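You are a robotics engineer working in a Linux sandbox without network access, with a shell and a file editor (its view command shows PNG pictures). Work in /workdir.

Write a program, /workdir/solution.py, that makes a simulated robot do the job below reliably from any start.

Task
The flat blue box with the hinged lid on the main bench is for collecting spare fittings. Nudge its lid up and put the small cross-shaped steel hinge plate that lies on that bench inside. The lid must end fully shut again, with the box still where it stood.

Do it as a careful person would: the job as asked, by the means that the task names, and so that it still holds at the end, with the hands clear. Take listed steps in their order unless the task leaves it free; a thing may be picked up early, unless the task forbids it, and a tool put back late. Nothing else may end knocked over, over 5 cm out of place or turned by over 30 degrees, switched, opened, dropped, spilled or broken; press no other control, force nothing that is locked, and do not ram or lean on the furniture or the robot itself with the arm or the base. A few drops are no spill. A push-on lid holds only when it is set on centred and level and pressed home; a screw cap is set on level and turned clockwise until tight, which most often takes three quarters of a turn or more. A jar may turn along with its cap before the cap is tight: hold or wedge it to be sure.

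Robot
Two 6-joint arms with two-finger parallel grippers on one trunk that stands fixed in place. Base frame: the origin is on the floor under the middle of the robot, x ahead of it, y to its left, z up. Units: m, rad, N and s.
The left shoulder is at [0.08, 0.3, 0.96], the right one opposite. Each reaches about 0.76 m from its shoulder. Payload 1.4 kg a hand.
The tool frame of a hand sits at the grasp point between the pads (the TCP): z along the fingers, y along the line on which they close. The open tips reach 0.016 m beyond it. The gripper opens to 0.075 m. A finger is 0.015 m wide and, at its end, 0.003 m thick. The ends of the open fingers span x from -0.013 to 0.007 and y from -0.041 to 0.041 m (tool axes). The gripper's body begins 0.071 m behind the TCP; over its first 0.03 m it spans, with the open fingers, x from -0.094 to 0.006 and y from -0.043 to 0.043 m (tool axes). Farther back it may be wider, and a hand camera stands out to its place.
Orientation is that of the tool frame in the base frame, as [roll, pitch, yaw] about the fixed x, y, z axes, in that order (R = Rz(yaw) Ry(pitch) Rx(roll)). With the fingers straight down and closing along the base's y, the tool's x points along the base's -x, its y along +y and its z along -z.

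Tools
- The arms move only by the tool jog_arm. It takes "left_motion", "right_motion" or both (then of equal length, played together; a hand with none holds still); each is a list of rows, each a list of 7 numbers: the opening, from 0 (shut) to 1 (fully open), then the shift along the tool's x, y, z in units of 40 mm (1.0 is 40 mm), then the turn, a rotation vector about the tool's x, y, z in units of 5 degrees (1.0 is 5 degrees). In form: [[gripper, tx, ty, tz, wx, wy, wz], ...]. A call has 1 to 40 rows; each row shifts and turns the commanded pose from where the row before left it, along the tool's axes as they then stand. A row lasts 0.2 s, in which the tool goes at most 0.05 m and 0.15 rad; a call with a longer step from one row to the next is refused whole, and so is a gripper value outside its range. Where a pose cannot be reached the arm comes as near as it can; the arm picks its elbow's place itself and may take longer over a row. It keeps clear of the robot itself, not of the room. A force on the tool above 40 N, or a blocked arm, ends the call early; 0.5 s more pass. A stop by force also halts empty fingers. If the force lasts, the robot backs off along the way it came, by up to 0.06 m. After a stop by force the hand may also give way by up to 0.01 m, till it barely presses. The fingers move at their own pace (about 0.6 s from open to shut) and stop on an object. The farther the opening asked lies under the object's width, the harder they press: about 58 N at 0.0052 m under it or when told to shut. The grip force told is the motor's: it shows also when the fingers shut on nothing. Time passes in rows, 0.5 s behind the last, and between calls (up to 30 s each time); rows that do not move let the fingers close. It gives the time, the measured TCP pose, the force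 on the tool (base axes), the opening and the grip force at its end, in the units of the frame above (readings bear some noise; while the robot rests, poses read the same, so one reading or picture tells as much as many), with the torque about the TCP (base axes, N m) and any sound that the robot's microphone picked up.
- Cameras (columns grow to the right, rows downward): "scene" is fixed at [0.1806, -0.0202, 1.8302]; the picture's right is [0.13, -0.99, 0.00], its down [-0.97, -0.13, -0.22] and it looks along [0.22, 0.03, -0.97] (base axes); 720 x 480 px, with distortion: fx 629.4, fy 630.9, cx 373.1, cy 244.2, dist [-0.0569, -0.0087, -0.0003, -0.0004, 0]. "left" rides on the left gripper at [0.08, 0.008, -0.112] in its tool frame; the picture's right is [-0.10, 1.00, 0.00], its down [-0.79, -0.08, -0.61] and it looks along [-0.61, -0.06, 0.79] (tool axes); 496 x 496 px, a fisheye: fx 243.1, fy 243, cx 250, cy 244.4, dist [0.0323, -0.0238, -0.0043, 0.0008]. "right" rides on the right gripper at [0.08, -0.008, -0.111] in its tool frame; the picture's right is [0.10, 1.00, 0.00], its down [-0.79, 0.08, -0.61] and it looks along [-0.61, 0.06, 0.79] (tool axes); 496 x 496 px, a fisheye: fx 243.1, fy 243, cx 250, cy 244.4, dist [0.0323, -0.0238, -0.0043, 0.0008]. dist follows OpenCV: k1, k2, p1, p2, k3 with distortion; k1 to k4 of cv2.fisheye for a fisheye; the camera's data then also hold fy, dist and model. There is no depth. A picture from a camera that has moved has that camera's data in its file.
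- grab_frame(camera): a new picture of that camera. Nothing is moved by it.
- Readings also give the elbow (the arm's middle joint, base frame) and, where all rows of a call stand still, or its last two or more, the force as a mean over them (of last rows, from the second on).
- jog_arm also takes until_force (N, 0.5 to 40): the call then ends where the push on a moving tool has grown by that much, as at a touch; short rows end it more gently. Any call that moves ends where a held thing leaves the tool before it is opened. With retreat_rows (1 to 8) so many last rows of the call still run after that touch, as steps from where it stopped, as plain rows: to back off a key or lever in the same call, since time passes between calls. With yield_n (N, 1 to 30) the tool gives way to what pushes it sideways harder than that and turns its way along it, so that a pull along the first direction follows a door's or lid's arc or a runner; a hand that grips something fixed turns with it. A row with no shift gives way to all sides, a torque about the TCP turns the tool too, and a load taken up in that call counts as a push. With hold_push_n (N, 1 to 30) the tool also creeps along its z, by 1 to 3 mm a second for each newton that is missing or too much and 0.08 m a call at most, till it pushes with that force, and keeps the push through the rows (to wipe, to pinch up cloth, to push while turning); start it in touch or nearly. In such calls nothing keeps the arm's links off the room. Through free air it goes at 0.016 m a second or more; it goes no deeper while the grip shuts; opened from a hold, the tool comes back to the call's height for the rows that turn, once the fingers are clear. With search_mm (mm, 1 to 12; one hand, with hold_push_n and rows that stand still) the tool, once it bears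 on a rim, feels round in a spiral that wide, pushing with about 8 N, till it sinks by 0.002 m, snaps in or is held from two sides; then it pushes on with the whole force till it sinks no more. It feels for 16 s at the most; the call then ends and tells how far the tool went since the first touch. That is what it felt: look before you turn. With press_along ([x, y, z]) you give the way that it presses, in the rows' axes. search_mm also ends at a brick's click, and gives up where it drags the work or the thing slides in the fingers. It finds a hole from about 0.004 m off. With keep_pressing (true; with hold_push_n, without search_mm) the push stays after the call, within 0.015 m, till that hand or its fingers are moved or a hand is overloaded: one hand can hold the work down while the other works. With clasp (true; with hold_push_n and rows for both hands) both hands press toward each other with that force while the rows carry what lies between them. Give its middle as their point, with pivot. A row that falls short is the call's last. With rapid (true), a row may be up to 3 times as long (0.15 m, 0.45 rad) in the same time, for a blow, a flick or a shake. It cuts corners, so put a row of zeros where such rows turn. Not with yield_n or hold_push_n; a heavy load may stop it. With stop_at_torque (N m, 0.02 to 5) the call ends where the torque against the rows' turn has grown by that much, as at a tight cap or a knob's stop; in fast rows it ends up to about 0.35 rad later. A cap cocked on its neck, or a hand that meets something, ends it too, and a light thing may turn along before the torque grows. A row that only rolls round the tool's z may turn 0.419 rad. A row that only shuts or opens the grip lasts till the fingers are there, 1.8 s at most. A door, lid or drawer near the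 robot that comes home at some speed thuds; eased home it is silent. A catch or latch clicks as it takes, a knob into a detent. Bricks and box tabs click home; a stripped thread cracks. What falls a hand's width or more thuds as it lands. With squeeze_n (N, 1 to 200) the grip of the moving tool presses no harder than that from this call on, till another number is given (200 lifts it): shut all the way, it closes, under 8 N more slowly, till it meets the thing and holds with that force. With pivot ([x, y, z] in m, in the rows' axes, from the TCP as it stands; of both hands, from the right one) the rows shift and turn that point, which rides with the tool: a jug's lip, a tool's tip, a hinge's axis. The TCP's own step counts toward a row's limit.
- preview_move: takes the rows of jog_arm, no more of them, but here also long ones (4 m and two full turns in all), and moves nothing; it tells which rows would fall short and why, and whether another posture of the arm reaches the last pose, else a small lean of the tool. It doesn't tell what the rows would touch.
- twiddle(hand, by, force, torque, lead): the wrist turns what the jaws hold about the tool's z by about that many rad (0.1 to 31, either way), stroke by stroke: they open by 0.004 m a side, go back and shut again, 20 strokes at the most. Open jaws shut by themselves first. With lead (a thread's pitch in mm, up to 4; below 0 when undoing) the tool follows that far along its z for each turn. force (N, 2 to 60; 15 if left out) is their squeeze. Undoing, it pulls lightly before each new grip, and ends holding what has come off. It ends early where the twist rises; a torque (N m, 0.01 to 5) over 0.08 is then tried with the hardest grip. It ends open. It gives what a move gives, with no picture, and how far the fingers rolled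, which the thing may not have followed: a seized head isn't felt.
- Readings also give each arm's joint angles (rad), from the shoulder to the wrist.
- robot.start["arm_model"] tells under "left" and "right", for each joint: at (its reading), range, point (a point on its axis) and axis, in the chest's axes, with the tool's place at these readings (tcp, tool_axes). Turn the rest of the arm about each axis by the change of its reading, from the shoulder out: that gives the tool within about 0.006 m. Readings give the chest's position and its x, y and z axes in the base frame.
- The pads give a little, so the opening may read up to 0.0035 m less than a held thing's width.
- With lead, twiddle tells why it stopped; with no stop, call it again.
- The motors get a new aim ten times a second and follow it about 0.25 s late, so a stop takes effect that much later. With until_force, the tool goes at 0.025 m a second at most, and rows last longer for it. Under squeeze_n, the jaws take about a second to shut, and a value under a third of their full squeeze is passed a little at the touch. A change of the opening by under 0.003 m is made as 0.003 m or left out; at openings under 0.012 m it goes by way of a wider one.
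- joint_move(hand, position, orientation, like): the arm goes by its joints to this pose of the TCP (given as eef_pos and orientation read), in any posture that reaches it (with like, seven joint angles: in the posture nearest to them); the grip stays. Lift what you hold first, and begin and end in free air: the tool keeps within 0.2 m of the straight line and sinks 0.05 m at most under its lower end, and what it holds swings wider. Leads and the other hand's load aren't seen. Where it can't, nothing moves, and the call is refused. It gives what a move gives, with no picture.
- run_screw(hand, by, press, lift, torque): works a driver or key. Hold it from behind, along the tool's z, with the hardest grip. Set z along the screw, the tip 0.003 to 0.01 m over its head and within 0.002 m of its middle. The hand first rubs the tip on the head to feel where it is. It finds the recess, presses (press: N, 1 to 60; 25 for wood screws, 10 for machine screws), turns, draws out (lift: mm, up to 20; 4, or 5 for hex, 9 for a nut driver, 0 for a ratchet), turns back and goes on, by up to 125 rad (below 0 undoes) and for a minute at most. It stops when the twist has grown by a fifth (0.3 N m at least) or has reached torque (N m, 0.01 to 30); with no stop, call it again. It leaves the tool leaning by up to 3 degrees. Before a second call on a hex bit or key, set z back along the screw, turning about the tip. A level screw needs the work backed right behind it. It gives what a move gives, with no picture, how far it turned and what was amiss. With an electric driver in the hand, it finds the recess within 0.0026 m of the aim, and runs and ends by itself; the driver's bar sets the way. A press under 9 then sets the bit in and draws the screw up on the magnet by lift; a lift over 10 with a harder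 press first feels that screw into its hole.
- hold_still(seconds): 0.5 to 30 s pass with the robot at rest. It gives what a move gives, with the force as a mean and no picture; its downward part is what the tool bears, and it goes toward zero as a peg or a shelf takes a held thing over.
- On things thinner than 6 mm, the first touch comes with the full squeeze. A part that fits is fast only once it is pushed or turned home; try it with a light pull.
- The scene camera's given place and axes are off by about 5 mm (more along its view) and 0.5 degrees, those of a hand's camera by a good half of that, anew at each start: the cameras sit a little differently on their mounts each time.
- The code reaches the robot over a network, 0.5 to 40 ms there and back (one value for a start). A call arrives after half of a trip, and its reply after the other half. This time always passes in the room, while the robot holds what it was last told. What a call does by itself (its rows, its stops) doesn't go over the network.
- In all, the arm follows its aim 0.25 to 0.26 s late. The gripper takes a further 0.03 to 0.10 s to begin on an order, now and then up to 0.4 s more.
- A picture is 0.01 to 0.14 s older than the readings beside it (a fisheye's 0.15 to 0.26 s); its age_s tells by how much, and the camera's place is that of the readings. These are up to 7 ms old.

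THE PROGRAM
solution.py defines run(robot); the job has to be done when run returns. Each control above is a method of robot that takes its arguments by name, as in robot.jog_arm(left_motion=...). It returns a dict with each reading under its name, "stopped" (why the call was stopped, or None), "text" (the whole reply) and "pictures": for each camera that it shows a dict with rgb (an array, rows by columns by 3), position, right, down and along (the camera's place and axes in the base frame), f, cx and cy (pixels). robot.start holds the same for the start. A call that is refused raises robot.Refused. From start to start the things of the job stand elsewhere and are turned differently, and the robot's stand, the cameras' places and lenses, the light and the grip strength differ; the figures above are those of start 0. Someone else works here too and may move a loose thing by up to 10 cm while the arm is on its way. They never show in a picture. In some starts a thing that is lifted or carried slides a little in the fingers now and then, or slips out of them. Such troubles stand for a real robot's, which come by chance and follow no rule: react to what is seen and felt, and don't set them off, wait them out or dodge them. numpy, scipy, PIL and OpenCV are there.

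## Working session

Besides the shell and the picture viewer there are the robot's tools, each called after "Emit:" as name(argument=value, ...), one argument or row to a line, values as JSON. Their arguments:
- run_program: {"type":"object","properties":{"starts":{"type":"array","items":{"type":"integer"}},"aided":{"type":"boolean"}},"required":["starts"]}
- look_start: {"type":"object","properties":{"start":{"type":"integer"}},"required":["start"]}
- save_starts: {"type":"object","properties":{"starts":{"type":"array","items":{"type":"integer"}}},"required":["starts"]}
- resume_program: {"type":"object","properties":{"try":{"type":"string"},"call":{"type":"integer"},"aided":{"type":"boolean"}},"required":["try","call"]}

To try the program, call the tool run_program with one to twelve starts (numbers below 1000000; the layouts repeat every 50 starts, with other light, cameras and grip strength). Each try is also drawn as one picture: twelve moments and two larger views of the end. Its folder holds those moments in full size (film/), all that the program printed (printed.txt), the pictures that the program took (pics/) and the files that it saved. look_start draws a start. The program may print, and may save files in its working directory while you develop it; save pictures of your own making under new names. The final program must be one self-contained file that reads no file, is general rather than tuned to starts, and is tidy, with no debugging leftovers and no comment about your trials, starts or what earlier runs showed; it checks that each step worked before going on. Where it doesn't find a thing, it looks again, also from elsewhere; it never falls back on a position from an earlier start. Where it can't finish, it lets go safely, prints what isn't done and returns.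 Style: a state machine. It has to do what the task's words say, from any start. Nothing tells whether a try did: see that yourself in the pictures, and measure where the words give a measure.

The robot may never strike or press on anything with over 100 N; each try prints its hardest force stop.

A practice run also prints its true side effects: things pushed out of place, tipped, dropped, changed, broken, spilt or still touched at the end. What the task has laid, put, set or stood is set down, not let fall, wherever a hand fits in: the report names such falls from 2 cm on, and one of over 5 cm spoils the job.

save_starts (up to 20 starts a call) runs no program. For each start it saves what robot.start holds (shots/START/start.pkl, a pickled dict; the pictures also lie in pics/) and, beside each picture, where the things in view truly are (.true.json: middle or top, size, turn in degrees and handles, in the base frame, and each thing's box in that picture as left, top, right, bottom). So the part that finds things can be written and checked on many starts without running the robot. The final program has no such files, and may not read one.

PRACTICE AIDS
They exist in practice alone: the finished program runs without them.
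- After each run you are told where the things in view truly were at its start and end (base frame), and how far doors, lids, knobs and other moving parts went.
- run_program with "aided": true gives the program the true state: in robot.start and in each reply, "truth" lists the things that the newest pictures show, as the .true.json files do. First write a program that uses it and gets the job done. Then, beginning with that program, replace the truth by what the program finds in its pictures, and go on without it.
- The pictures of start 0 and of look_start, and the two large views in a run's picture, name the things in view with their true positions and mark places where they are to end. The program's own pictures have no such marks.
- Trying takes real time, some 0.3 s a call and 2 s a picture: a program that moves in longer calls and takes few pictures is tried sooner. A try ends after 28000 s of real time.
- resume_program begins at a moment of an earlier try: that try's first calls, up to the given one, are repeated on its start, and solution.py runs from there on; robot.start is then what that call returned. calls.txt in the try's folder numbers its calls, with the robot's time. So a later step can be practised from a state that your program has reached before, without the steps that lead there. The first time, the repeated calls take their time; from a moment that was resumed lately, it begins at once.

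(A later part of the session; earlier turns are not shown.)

```bash
cd /workdir; ls; ls src dev; wc -l src/*; cat src/a_head.py src/b_kin.py src/c_box.py
```

```text
dev
pics
runs
shots
solution.py
src
start0
dev:
an.py
bld.sh
blk.py
c.png
c1.py
c2.py
cmdat.py
crops.py
dry.py
dry2.py
e1.py
e10.py
e11.py
e12.py
e13.py
e14.py
e15.py
e16.py
e17.py
e18.py
e19.py
e2.py
e20.py
e21.py
e22.py
e23.py
e24.py
e25.py
e26.py
e27.py
e28.py
e29.py
e3.py
e30.py
e31.py
e32.py
e33.py
e34.py
e35.py
e4.py
e5.py
e6.py
e7.py
e8.py
e9.py
fr.py
g1.py
g10.py
g11.py
g2.py
g3.py
g4.py
g5.py
g6.py
g7.py
g8.py
g9.py
grip.py
harness.py
kin.py
kin0.py
l5.py
l6.py
lg.py
lg2.py
lg3.py
lg4.py
m0.png
m1.png
m2.png
m3.png
m4.png
mk.sh
mont.py
p.png
p1.py
rect.py
s1.py
s2.py
s3.py
shape.py
shape2.py
srch.py
stat1.py
stiff.py
stiff2.py
summary.py
t1.py
t2.py
tips.py
trk.py
v1.py
vis0.py
x1.py
x2.py
z_dev.py

src:
a_head.py
b_kin.py
c_box.py
d_vision.py
e_arms.py
f_plan.py
g_job.py
  101 src/a_head.py
   85 src/b_kin.py
   55 src/c_box.py
  372 src/d_vision.py
  185 src/e_arms.py
  231 src/f_plan.py
  408 src/g_job.py
 1437 total
"""Put the hinge plate into the blue box and shut the box again where it stood."""
from copy import copy
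from dataclasses import dataclass, field, replace

import cv2
import numpy as np
from scipy.ndimage import gaussian_filter1d, map_coordinates
from scipy.spatial.transform import Rotation

BENCH = 0.88                                # height of the bench top
AHEAD, LEFT, UP = np.eye(3)
TIP = np.array([0.0, 0.0, 0.016])           # middle of the fingertips, from the TCP
FULL_OPENING = 0.075


class Trouble(Exception):
    """A step did not work."""


# ---------------------------------------------------------------- geometry

def unit(v):
    v = np.asarray(v, float)
    return v / (np.linalg.norm(v, axis=-1, keepdims=True) + 1e-12)


def wrap(angle, period=2 * np.pi):
    return (angle + period / 2) % period - period / 2


def turn(vector):
    return Rotation.from_rotvec(vector).as_matrix()


def turn_vector(matrix):
    return Rotation.from_matrix(matrix).as_rotvec()


def rot_x(a):
    c, s = np.cos(a), np.sin(a)
    return np.array([[1, 0, 0], [0, c, -s], [0, s, c]])


def rot_y(a):
    c, s = np.cos(a), np.sin(a)
    return np.array([[c, 0, s], [0, 1, 0], [-s, 0, c]])


def rot_z(a):
    c, s = np.cos(a), np.sin(a)
    return np.array([[c, -s, 0], [s, c, 0], [0, 0, 1]])


def frame(z, x):
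    """Axes with this z, and with x as near to the given one as can be."""
    z = unit(z)
    x = unit(x - z * (x @ z))
    return np.c_[x, np.cross(z, x), z]


def corners(*spans):
    return np.array(np.meshgrid(*spans)).reshape(3, -1).T


def linearise(function, x, step=1e-4):
    value = function(x)
    return value, np.array([(function(x + step * e) - value) / step for e in np.eye(len(x))]).T


@dataclass(frozen=True)
class Place:
    """Where a thing stands on the bench."""
    x: float
    y: float
    yaw: float

    @property
    def centre(self):
        return np.array([self.x, self.y, BENCH])

    @property
    def axes(self):
        return rot_z(self.yaw)

    def world(self, points):
        return np.asarray(points, float) @ self.axes.T + self.centre

    def local(self, points):
        return (np.asarray(points, float) - self.centre) @ self.axes

    def distance(self, other):
        return float(np.hypot(other.x - self.x, other.y - self.y))

    def turn_to(self, other):
        return wrap(other.yaw - self.yaw)

    def toward(self, other, share):
        return Place(self.x + share * (other.x - self.x), self.y + share * (other.y - self.y),
                     self.yaw + share * self.turn_to(other))


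# ---------------------------------------------------------------- the arms' build

FINGERS_DOWN = np.diag([-1.0, 1.0, -1.0])
JOINT_LOW = np.array([-2.583, -1.536, 0.035, -1.536, 0.035, -2.059])
JOINT_HIGH = np.array([3.019, 2.059, 3.054, 1.536, 3.107, 2.059])
STIFFNESS = np.array([68.0, 64.0, 66.0, 12.3, 11.3, 10.4])     # N m / rad, with the links' give
UPPER_ARM, FOREARM, WRIST_LINK = 0.264, np.array([0.245, 0.0, 0.06]), 0.074
WRIST_TO_TCP = np.array([0.044, 0.0, 0.1663])
SIDES = {"left": 1, "right": -1}


def arm_base(side):
    return np.array([0.06, 0.3 * side, 0.96])


def forward(side, q):
    """TCP, tool axes and the places of shoulder, elbow and both wrist joints."""
    swing = rot_z(-side * q[0])
    shoulder = arm_base(side) + swing @ [0.02, 0, 0]
    elbow = shoulder + swing @ rot_y(q[1]) @ [0, 0, UPPER_ARM]
    pitch_joint = elbow + swing @ rot_y(q[1] + q[2] - np.pi / 2) @ FOREARM
    pitch = swing @ rot_y(q[1] + q[2] + q[3] - np.pi)
    wrist = pitch_joint + pitch @ [0, 0, -WRIST_LINK]
    axes = pitch @ rot_x(side * (q[4] - np.pi / 2)) @ rot_z(side * q[5]) @ FINGERS_DOWN
    return wrist + axes @ WRIST_TO_TCP, axes, (shoulder, elbow, pitch_joint, wrist)


def inverse(side, tcp, axes):
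    """Joint angles for a pose, and their margin to the limits (below 0: out of reach)."""
    wrist = tcp - axes @ WRIST_TO_TCP - arm_base(side)
    swing = np.arctan2(wrist[1], wrist[0])
    m = rot_z(-swing) @ axes @ FINGERS_DOWN
    lean = np.arcsin(np.clip(-m[1, 2], -1, 1))
    pitch, roll = np.arctan2(m[0, 2], m[2, 2]), np.arctan2(m[1, 0], m[1, 1])
    out = np.hypot(wrist[0], wrist[1]) - 0.02 + WRIST_LINK * np.sin(pitch)
    high = wrist[2] + WRIST_LINK * np.cos(pitch)
    forearm = np.linalg.norm(FOREARM)
    cosine = (out ** 2 + high ** 2 - UPPER_ARM ** 2 - forearm ** 2) / (2 * UPPER_ARM * forearm)
    bend = np.arccos(np.clip(cosine, -1, 1))
    q1 = np.arctan2(out, high) - np.arctan2(forearm * np.sin(bend), UPPER_ARM + forearm * np.cos(bend))
    q2 = bend + np.arctan2(FOREARM[2], FOREARM[0])
    q = np.array([-side * swing, q1, q2, wrap(pitch + np.pi - q1 - q2), np.pi / 2 + side * lean, side * roll])
    stretch = 0.5 * bend if abs(cosine) < 1 else 1 - abs(cosine)
    return q, min((q - JOINT_LOW).min(), (JOINT_HIGH - q).min(), stretch)


def jacobian(side, q):
    tcp, axes, _ = forward(side, q)

    def offset(angles):
        other_tcp, other_axes, _ = forward(side, angles)
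        spin = other_axes @ axes.T
        return np.r_[other_tcp - tcp, spin[2, 1], spin[0, 2], spin[1, 0]]

    return linearise(offset, q, 1e-6)[1]


def gripper_solids(width):
    """Corner points of the gripper's rail, motor, two fingers and camera, in tool axes."""
    half = width / 2
    fingers = [np.vstack([corners([-0.007, 0.006], [s * half, s * (half + 0.003)], [0.016]),
                          corners([-0.065, 0.006], [s * half, s * (half + 0.024)], [-0.045, -0.066])])
               for s in (1, -1)]
    return [corners([-0.094, 0.006], [-0.044, 0.044], [-0.085, -0.06]),
            corners([-0.075, -0.014], [-0.03, 0.03], [-0.2, -0.085]), *fingers,
            corners([0.06, 0.1], [-0.024, 0.024], [-0.135, -0.095])]


def arm_balls(side, q, width):
    """Centres and radii of balls that cover the arm."""
    tcp, axes, (shoulder, elbow, pitch_joint, wrist) = forward(side, q)
    hand = np.array([[-0.044, 0, -0.125, 0.036], [0.03, 0, -0.12, 0.015], [0.08, 0, -0.115, 0.03]]
                    + [[x, s * y, z, r] for s in (1, -1) for x, y, z, r in (
                        (-0.002, width / 2, 0.006, 0.012), (-0.014, width / 2 + 0.005, -0.025, 0.026),
                        (-0.018, 0.022, -0.067, 0.034), (-0.07, 0.022, -0.067, 0.034))])
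    motor = wrist + rot_z(-side * q[0]) @ rot_y(q[1] + q[2] + q[3] - np.pi) @ [0.06, 0, 0]
    links = np.vstack([np.linspace(shoulder, elbow, 6), np.linspace(elbow, pitch_joint, 7), wrist, motor])
    return np.vstack([hand[:, :3] @ axes.T + tcp, links]), np.r_[hand[:, 3], np.full(len(links), 0.042)]


def clearance(balls, other_balls):
    gaps = np.linalg.norm(balls[0][:, None] - other_balls[0], axis=2)
    return (gaps - balls[1][:, None] - other_balls[1]).min()


# ---------------------------------------------------------------- the shapes of box and plate
# Box axes: u along the hinge, v toward the lid's tab, w up; the origin is under its middle.

HALF_LENGTH, HALF_WIDTH, SEAM, LID_TOP, FLOOR = 0.1046, 0.0685, 0.0431, 0.0731, 0.004
HINGE = np.array([0.0, -0.071, 0.044])
AJAR, WIDE_OPEN = np.radians([2.6, 105.0])      # the lid resting on its catch, and on its stop


def box_ring(height, inset, count=9):
    radius = 0.0237 - 0.023 * inset
    arc = np.linspace(0, np.pi / 2, count)
    quarter = np.c_[HALF_LENGTH - inset - radius + radius * np.cos(arc),
                    HALF_WIDTH - inset - radius + radius * np.sin(arc), np.full(count, height)]
    return np.vstack([quarter, quarter[::-1] * [-1, 1, 1], quarter * [-1, -1, 1], quarter[::-1] * [1, -1, 1]])


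def box_bar(start, end, v, w):
    arc = np.linspace(0, 2 * np.pi, 10, endpoint=False)
    return np.vstack([np.c_[np.full(10, u), v + 0.003 * np.cos(arc), w + 0.003 * np.sin(arc)] for u in (start, end)])


def with_lid(points, angle):
    """Where points of the shut lid are when it stands open by this angle."""
    return (np.asarray(points, float) - HINGE) @ rot_x(angle).T + HINGE


BASE_SOLIDS = [np.vstack([box_ring(*r) for r in ((0, 0.008), (0.003, 0.0068), (0.008, 0.0059), (0.0426, 0.0006))]),
               box_bar(0.039, 0.0785, *HINGE[1:]), box_bar(-0.0785, -0.039, *HINGE[1:])]
LID_SOLIDS = [np.vstack([box_ring(*r) for r in ((0.0436, 0.0005), (0.0673, 0.0022), (0.0691, 0.0028),
                                                (0.0716, 0.0101), (LID_TOP, 0.0381))]),
              box_bar(-0.0345, 0.0345, 0.0722, 0.05)]


def box_solids(lid_angle):
    return BASE_SOLIDS + [with_lid(solid, lid_angle) for solid in LID_SOLIDS]


def seam_line():
    """Points on the seam between base and lid where it lies bare, and its direction there."""
    ring = box_ring(SEAM, 0.0005, 5)
    points = np.vstack([np.linspace(a, b, int(np.linalg.norm(a - b) / 0.008) + 1, endpoint=False)
                        for a, b in zip(ring, np.roll(ring, -1, 0))])
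    along = unit(np.roll(points, -1, 0) - np.roll(points, 1, 0))
    u, v = abs(points[:, 0]), points[:, 1]
    covered = (v > 0.06) & (u < 0.04) | (v < -0.06) & (abs(u - 0.06) < 0.025)
    return points[~covered], along[~covered]


SEAM_POINTS, SEAM_DIRECTIONS = seam_line()

# The plate is a thin wing along its x, crossed by a thick bar.
WING, BAR = np.array([0.025, 0.009, 0.002]), np.array([0.007, 0.018, 0.009])       # half sizes and heights
PLATE_SOLIDS = [corners([-x, x], [-y, y], [0, z]) for x, y, z in (WING, BAR)]
```

```bash
cd /workdir; cat src/d_vision.py
```

```text
# ---------------------------------------------------------------- pictures

def sample(image, points):
    return map_coordinates(image, [points[..., 1], points[..., 0]], order=1, mode="nearest")


def grow(mask, pixels):
    return cv2.dilate(mask, cv2.getStructuringElement(cv2.MORPH_ELLIPSE, (2 * pixels + 1,) * 2))


def blueness(rgb):
    """Low on wood, middling on steel and white, high on the box; shade changes it little."""
    smooth = cv2.GaussianBlur(rgb.astype(np.float32), (0, 0), 0.8)
    return np.log((smooth[..., 2] + 6) / (smooth[..., 0] + 6))


def contour_points(solid):
    """The points of a convex solid (camera axes) that make its outline, and the way to its middle."""
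    middle = unit(solid.mean(0))
    across = unit(np.cross(middle, [0.3, 0.9, 0.1]))
    flat = np.c_[solid @ across, solid @ np.cross(middle, across)] / np.maximum(solid @ middle, 1e-3)[:, None]
    return solid[cv2.convexHull((flat * 1000).astype(np.float32), returnPoints=False)[:, 0]], middle


def angle_outside(solid, rays):
    points, middle = contour_points(solid)
    normals = unit(np.cross(points, np.roll(points, -1, 0)))
    return (rays @ (normals * -np.sign(normals @ middle)[:, None]).T).max(1)


class Camera:
    def __init__(self, picture):
        self.rgb = picture["rgb"]
        self.position = np.array(picture["position"], float)
        left, _, right = np.linalg.svd(np.c_[picture["right"], picture["down"], picture["along"]])
        self.axes = left @ right
        self.focal = np.array([picture["f"], picture.get("fy", picture["f"])])
        self.middle = np.array([picture["cx"], picture["cy"]])
        self.distortion = np.array(picture["dist"], float)
        self.fisheye = picture["model"] == "fisheye"
        self.hidden = np.zeros(self.rgb.shape[:2], np.uint8)      # pixels that the robot covers

    def stretch(self, radius):
        k = self.distortion if self.fisheye else self.distortion[[0, 1, 4]]
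        return np.polyval(np.r_[k[::-1], 1], np.minimum(radius, 1.45) ** 2)

    def rays(self, pixels):
        flat = (np.reshape(pixels, (-1, 2)) - self.middle) / self.focal
        seen = np.linalg.norm(flat, axis=1) + 1e-12
        radius = seen
        for _ in range(12):
            radius = seen / self.stretch(radius)
        angle = radius if self.fisheye else np.arctan(radius)
        return np.c_[flat * (np.sin(angle) / seen)[:, None], np.cos(angle)]

    def pixels(self, points):
        """Pixels of points that are given in the camera's axes."""
        points = np.reshape(points, (-1, 3))
        off_axis = np.linalg.norm(points[:, :2], axis=1) + 1e-12
        angle = np.minimum(np.arctan2(off_axis, points[:, 2]), 1.45)
        radius = angle if self.fisheye else np.tan(angle)
        return points[:, :2] * (radius * self.stretch(radius) / off_axis)[:, None] * self.focal + self.middle

    def local(self, points):
        return (points - self.position) @ self.axes

    def mask(self, solids):
        """The pixels that convex solids (camera axes) cover."""
        mask = np.zeros_like(self.hidden)
        for solid in solids:
            points = contour_points(solid)[0]
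            edge = self.pixels(np.linspace(points, np.roll(points, -1, 0), 6, endpoint=False, axis=1))
            cv2.fillPoly(mask, [edge.round().astype(np.int32)], 1)
        return mask

    def hide_balls(self, centres, radii):
        points = self.local(centres)
        for pixel, radius in zip(self.pixels(points), (radii + 0.015) * self.focal[0] / points[:, 2]):
            cv2.circle(self.hidden, (int(pixel[0]), int(pixel[1])), int(radius), 1, -1)


class PlanView:
    """A picture redrawn as a map of a level plane; rows run along x, columns along y."""

    def __init__(self, camera, height, low, high, step):
        self.low, self.step = np.array(low, float), step
        x, y = np.meshgrid(*[np.arange(a, b, step) for a, b in zip(low, high)], indexing="ij")
        self.points = np.dstack([x, y, np.full(x.shape, height)])
        self.map = camera.pixels(camera.local(self.points)).reshape(*x.shape, 2).astype(np.float32)
        self.rgb = cv2.remap(camera.rgb, self.map, None, cv2.INTER_LINEAR, borderMode=cv2.BORDER_REPLICATE)
        self.seen = self.carry(1 - camera.hidden) > 0

    def carry(self, image):
        return cv2.remap(image, self.map, None, cv2.INTER_NEAREST)

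    def position(self, row, column):
        return self.low + self.step * np.array([row, column])


def blue_outline(camera, near):
    """Edge points of the blue thing that lies in the mask, and the pixels that it covers."""
    rgb = camera.rgb.astype(np.float32)
    blue, light = blueness(rgb), rgb.mean(2)
    lit = light > 22
    inside = blue[lit & (near > 0) & (camera.hidden == 0)]
    points, covered = [np.zeros((0, 2))], np.zeros_like(near)
    others = blue[(light > 60) & (near == 0) & (blue < np.percentile(inside, 85) - 0.15)] if len(inside) > 200 else []
    if len(others) < 200:
        return points[0], covered
    neutral = np.percentile(others, 90)
    own = np.median(inside[inside > neutral + 0.1]) if (inside > neutral + 0.1).sum() > 100 else neutral + 0.3
    level = max(neutral + 0.4 * (own - neutral), own - 0.35)
    count, labels = cv2.connectedComponents(
        cv2.morphologyEx(((blue > level) & lit).astype(np.uint8), cv2.MORPH_OPEN, np.ones((3, 3))))
    votes = np.bincount(labels[(blue > own - 0.05) & (near > 0)], minlength=count)
    votes[0] = 0
    contrast = cv2.GaussianBlur(rgb[..., 2] - rgb[..., 0], (0, 0), 0.6)
    offsets = np.arange(-4, 4.01, 0.25)
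    for label in np.nonzero(votes > max(60, 0.04 * votes.max()))[0]:
        part = (labels == label).astype(np.uint8)
        covered |= part
        contour = max(cv2.findContours(part, cv2.RETR_EXTERNAL, cv2.CHAIN_APPROX_NONE)[0], key=len)[:, 0]
        contour = gaussian_filter1d(contour.astype(float), 2.5, axis=0, mode="wrap")
        normal = unit(np.roll(contour, -1, 0) - np.roll(contour, 1, 0))[:, ::-1] * [-1, 1]
        across = contour[:, None] + normal[:, None] * offsets[:, None]
        profile = sample(contrast, across)
        fall = np.clip(-np.diff(profile), 0, None) ** 2
        edge = contour + normal * (fall @ (offsets[:-1] + 0.125) / (fall.sum(1) + 1e-9))[:, None]
        sound = ((profile[:, 0] - profile[:, -1] > 15) & (sample(light, across[:, -1]) > 25)
                 & (edge > 4).all(1) & (edge < np.array(light.shape[::-1]) - 5).all(1)
                 & (sample(camera.hidden, edge) == 0))
        if camera.fisheye:
            sound &= np.linalg.norm(edge - camera.middle, axis=1) < 250
        points.append(edge[sound])
    return np.vstack(points)[::2], covered


class Fit:
    """Lays the shape of a thing over a picture, by shifting the camera and turning it about a pivot."""

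    def __init__(self, camera, pivot, thing, guess, spread):
        self.camera, self.pivot, self.thing = camera, pivot, thing
        self.guess, self.spread = np.array(guess, float), np.array(spread, float)
        self.x = self.guess.copy()

    def in_camera(self, points, x):
        spin = turn(x[3:6])
        position = self.pivot + x[:3] + spin @ (self.camera.position - self.pivot)
        return (self.thing.world(points) - position) @ spin @ self.camera.axes

    def outside(self, solids, rays, x):
        """By how many pixels the rays pass outside the solids."""
        return np.min([angle_outside(self.in_camera(solid, x), rays) for solid in solids], 0) * self.camera.focal[0]

    def improve(self, errors, slope, weights):
        normal = slope.T @ (weights[:, None] * slope) + np.diag(self.spread ** -2)
        self.x = self.x - np.linalg.solve(
            normal, slope.T @ (weights * errors) + (self.x - self.guess) / self.spread ** 2)
        self.doubt = np.sqrt(np.linalg.inv(normal).diagonal())

    def corrected_camera(self):
        camera, spin = copy(self.camera), turn(self.x[3:6])
        camera.position = self.pivot + self.x[:3] + spin @ (camera.position - self.pivot)
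        camera.axes = spin @ camera.axes
        return camera

    def place(self):
        """Where the thing stands if the camera is where it is said to be."""
        centre = self.pivot + turn(self.x[3:6]).T @ (self.thing.centre - self.pivot - self.x[:3])
        return Place(centre[0], centre[1], wrap(self.thing.yaw - self.x[5]))


class BoxFit(Fit):
    """Fits the box's outline and seam. The lid's angle is a seventh unknown."""

    def __init__(self, camera, pivot, box, guess, spread):
        super().__init__(camera, pivot, box, guess, spread)
        near = camera.mask([self.in_camera(solid, self.x) for solid in box_solids(self.x[6])])
        edge, self.covered = blue_outline(camera, grow(near, 10))
        self.edge_rays = camera.rays(edge)
        self.seam_index, self.seam_rays = np.zeros(0, int), np.zeros((0, 3))
        self.solve([30, 20, 14, 10, 7, 5, 4, 3, 2.5, 2])
        if camera.fisheye:
            self.find_seam(6)
            self.solve([4, 3, 2])
            self.find_seam(3)
        self.solve([2, 1.5, 1.5])
        errors = self.errors(self.x)
        self.matches = int((abs(errors) < 1.5).sum())
        self.sound = self.matches > max(60, 0.55 * len(errors))

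    def errors(self, x):
        """How many pixels each edge point and seam point lies off the shape."""
        points, along = SEAM_POINTS[self.seam_index], SEAM_DIRECTIONS[self.seam_index]
        planes = unit(np.cross(self.in_camera(points, x), self.in_camera(points + along, x)))
        return np.r_[self.outside(box_solids(x[6]), self.edge_rays, x),
                     (planes * self.seam_rays).sum(1) * self.camera.focal[0]]

    def solve(self, scales):
        for scale in scales:
            errors, slope = linearise(self.errors, self.x)
            self.improve(errors, slope, (1 + (errors / scale) ** 2) ** -2 / max(scale, 1.5) ** 2)

    def find_seam(self, reach):
        """Looks for the seam's dark line within so many pixels of where the shape has it."""
        camera, light = self.camera, self.camera.rgb.astype(np.float32).mean(2)
        points = self.in_camera(SEAM_POINTS, self.x)
        pixels = camera.pixels(points)
        up = unit(camera.pixels(self.in_camera(SEAM_POINTS + 0.001 * UP, self.x)) - pixels)
        along = unit(camera.pixels(self.in_camera(SEAM_POINTS + 0.001 * SEAM_DIRECTIONS, self.x)) - pixels)
        outward = self.in_camera(SEAM_POINTS + np.cross(SEAM_DIRECTIONS, UP), self.x) - points
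        offsets = np.arange(-reach, reach + 0.01, 0.25)

        def profile(shift):
            line = pixels[:, None] + up[:, None] * (offsets + shift)[:, None]
            return np.mean([sample(light, line + k * along[:, None]) for k in range(-2, 3)], 0)

        middle = profile(0)
        darkness = (np.minimum(profile(-2.5), profile(2.5)) - middle) / (middle + 20)
        best = darkness.argmax(1)
        found = pixels + up * offsets[best][:, None]
        sound = (((unit(-points) * outward).sum(1) > 0.3) & (darkness.max(1) > 0.08)
                 & (best > 0) & (best < len(offsets) - 1) & (sample(camera.hidden, found) == 0)
                 & (sample(self.covered, found + 4 * up) > 0) & (sample(self.covered, found - 4 * up) > 0))
        self.seam_index, self.seam_rays = np.nonzero(sound)[0], camera.rays(found[sound])

    def tab_votes(self):
        """How many more edge points fit the shape as it is than the shape turned half round."""
        errors = [self.outside([solid * [flip, flip, 1] for solid in box_solids(0)], self.edge_rays, self.x)
                  for flip in (1, -1)]
        return np.subtract(*np.exp(-0.5 * np.square(errors)).sum(1))


class PlateFit(Fit):
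    """Fits the plate as a patch that is less yellow than the bench round it."""

    def __init__(self, camera, pivot, plate, guess, spread):
        super().__init__(camera, pivot, plate, guess, spread)
        blue, lit = blueness(camera.rgb), camera.rgb.mean(2) > 40
        self.match = 0.0
        for blur in (5, 3, 2, 1.5, 1, 1):
            near = grow(camera.mask([self.in_camera(solid, self.x) for solid in PLATE_SOLIDS]), int(6 + 2 * blur))
            rows, columns = np.nonzero((near > 0) & (camera.hidden == 0) & lit)
            if len(rows) < 400:
                return
            rays, seen = camera.rays(np.c_[columns, rows][::3]), blue[rows, columns][::3]
            seen = np.clip(seen, *np.percentile(seen, [10, 85]))
            seen = (seen - seen.mean()) / (seen.std() + 1e-6)

            def errors(x):
                cover = np.tanh(-self.outside(PLATE_SOLIDS, rays, x) / (1.5 * blur))
                return (cover - cover.mean()) / (cover.std() + 1e-6) - seen

            for _ in range(2):
                misfit, slope = linearise(errors, self.x)
                self.improve(misfit, slope, 0.5 / (1 + misfit ** 2))
        self.match = 1 - np.mean(errors(self.x) ** 2) / 2


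BENCH_LOW, BENCH_HIGH = (0.25, -0.5), (0.85, 0.55)            # the part of the room that is searched


def fit_box_from_above(camera, box, lid_angle=0.0, lid_spread=1e-4):
    return BoxFit(camera, box.centre, box, np.r_[np.zeros(6), lid_angle],
                  [0.03, 0.03, 1e-4, 1e-4, 1e-4, 0.3, lid_spread])


def find_shut_box(camera):
    """The fit of the shut box in a scene picture, or None. Its tab may be on either long side."""
    plan = PlanView(camera, BENCH + 0.05, BENCH_LOW, BENCH_HIGH, 0.002)
    blue = np.where(plan.seen & (plan.rgb.mean(2) > 25), blueness(plan.rgb), -9).astype(np.float32)
    peak = cv2.erode(blue, np.ones((15, 15))).max()
    usual = np.median(blue[blue > -9])
    if peak < usual + 0.25:
        return None
    count, labels, stats, _ = cv2.connectedComponentsWithStats((blue > 0.25 * usual + 0.75 * peak).astype(np.uint8))
    label = 1 + stats[1:, cv2.CC_STAT_AREA].argmax()
    middle, sides, angle = cv2.minAreaRect(np.argwhere(labels == label).astype(np.float32))
    yaw = np.radians(angle + 90 * (sides[1] > sides[0]))
    fits = [fit_box_from_above(camera, Place(*plan.position(*middle), yaw + k * np.pi / 2)) for k in range(4)]
    best = max(fits, key=lambda fit: fit.matches)
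    return best if best.sound else None


def plate_pattern(yaw, step):
    """The plate from above, with a strip of bench round it; its thin wing lies along the yaw."""
    x, y = np.meshgrid(*[np.arange(-round(0.034 / step), round(0.034 / step) + 1) * step] * 2, indexing="ij")
    u, v = abs(x * np.cos(yaw) + y * np.sin(yaw)), abs(y * np.cos(yaw) - x * np.sin(yaw))
    outside = np.minimum(np.maximum(u - WING[0], v - WING[1]), np.maximum(u - BAR[0], v - BAR[1]))
    return np.clip(0.5 - outside / 0.003, 0, 1).astype(np.float32), (outside < 0.009).astype(np.float32)


def find_plate(camera, low=BENCH_LOW, high=BENCH_HIGH, step=0.0015, level=BENCH):
    """The plate's place and how well the picture matches it (1 is best)."""
    plan = PlanView(camera, level + 0.005, low, high, step)
    blue, seen = blueness(plan.rgb) * (1 if level == BENCH else -1), plan.seen.astype(np.float32)

    def match(yaw, blue, seen):
        pattern, window = plate_pattern(yaw, step)
        window /= window.sum()
        pattern -= (pattern * window).sum()
        mean, square, product = (cv2.filter2D(image, -1, kernel) for image, kernel in
                                 ((blue * seen, window), (blue * blue * seen, window), (seen, window)))
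        share = np.maximum(product, 0.3)
        mean, square = mean / share, square / share
        product = (cv2.filter2D(blue * seen, -1, pattern * window) - mean * cv2.filter2D(seen, -1, pattern * window))
        spread = np.sqrt(np.maximum(square - mean ** 2, 0) + 0.015 ** 2)
        return product / spread / np.sqrt((pattern ** 2 * window).sum() * share) * (share > 0.6)

    yaws = np.radians(np.arange(0, 180, 15))
    scores = np.array([match(yaw, blue, seen) for yaw in yaws])
    index, row, column = np.unravel_index(scores.argmax(), scores.shape)
    reach = round(0.045 / step)
    top, left = max(row - reach, 0), max(column - reach, 0)
    patch = np.s_[top:row + reach, left:column + reach]
    yaws = yaws[index] + np.radians(np.arange(-12, 13, 2))
    scores = np.array([match(yaw, blue[patch], seen[patch]) for yaw in yaws])
    index, row, column = np.unravel_index(scores.argmax(), scores.shape)
    return Place(*plan.position(top + row, left + column), yaws[index]), scores.max()


def survey_bench(camera, box):
    """The x of the bench's front edge, and the points at which something lies on the bench."""
    plan = PlanView(camera, BENCH, BENCH_LOW, BENCH_HIGH, 0.003)
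    under_box = grow(camera.mask([camera.local(box.world(solid)) for solid in box_solids(0)]), 5)
    free = plan.seen & (plan.carry(under_box) == 0)
    blue, light = blueness(plan.rgb), np.log(plan.rgb.mean(2) + 6)
    offset = plan.points - box.centre
    sure_bench = free & (abs(offset[..., 0] - 0.02) < 0.04) & (abs(offset[..., 1]) < 0.35)
    blue, light = blue - np.median(blue[sure_bench]), light - np.median(light[sure_bench])
    wood = (abs(blue) < 0.1) & (light > -0.2)
    middle = free & (abs(plan.points[..., 1]) < 0.3)
    share = (wood & middle).sum(1) / np.maximum(middle.sum(1), 1)
    edge_row = np.cumsum(0.5 - share)[plan.points[:, 0, 0] < box.x].argmax() + 1
    things = cv2.morphologyEx((free & ((blue > 0.08) | (light < -0.25))).astype(np.uint8),
                              cv2.MORPH_OPEN, np.ones((3, 3)))
    things[:edge_row + 3] = 0
    return plan.position(edge_row, 0)[0], plan.points[things > 0]


def find_fingertip(camera, expected, toward_tip):
    """The pixel at which a dark finger ends near the expected one, or None."""
    across = np.array([-toward_tip[1], toward_tip[0]])
    i, j = np.meshgrid(np.arange(-26, 14, 0.25), np.arange(-20, 20, 0.25), indexing="ij")
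    red = cv2.GaussianBlur(camera.rgb[..., 0].astype(np.float32), (0, 0), 0.6)
    light = sample(red, expected + i[..., None] * toward_tip + j[..., None] * across)
    dark, ground = np.percentile(light[:40, 50:110], 30), np.percentile(light[80:], 30)
    count, labels = cv2.connectedComponents((light < (dark + ground) / 2).astype(np.uint8))
    finger = labels == np.bincount(labels[:20, 50:110].ravel(), minlength=count + 1)[1:].argmax() + 1
    widths = finger.sum(1) * 0.25
    end = np.nonzero(widths >= 2)[0].max(initial=0)
    if ground < 1.35 * dark + 10 or not 40 <= end < len(widths) - 5 or widths[end - 16:end].max() > 14:
        return None
    last = np.s_[end - 12:end + 1]
    return expected + i[end, 0] * toward_tip + j[last][finger[last]].mean() * across


def find_mount(camera, tcp, axes, width):
    """How far (tool axes) a hand's camera sits off its given place, by the fingertips in its picture; or None."""
    tips = np.array([[0.0035, s * (width / 2 + 0.0015), 0.0178] for s in (1, -1)])
    backs = tips + [[-0.001, s * 0.003, -0.012] for s in (1, -1)]

    def pixels(points):
        return camera.pixels(camera.local(points @ axes.T + tcp))

    found = [find_fingertip(camera, tip, unit(tip - back)) for tip, back in zip(pixels(tips), pixels(backs))]
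    if any(pixel is None for pixel in found):
        return None
    errors, slope = linearise(lambda d: np.r_[(pixels(tips - d) - found).ravel() / 0.6, d / 0.003], np.zeros(3))
    return -np.linalg.lstsq(slope, errors, rcond=None)[0]
```

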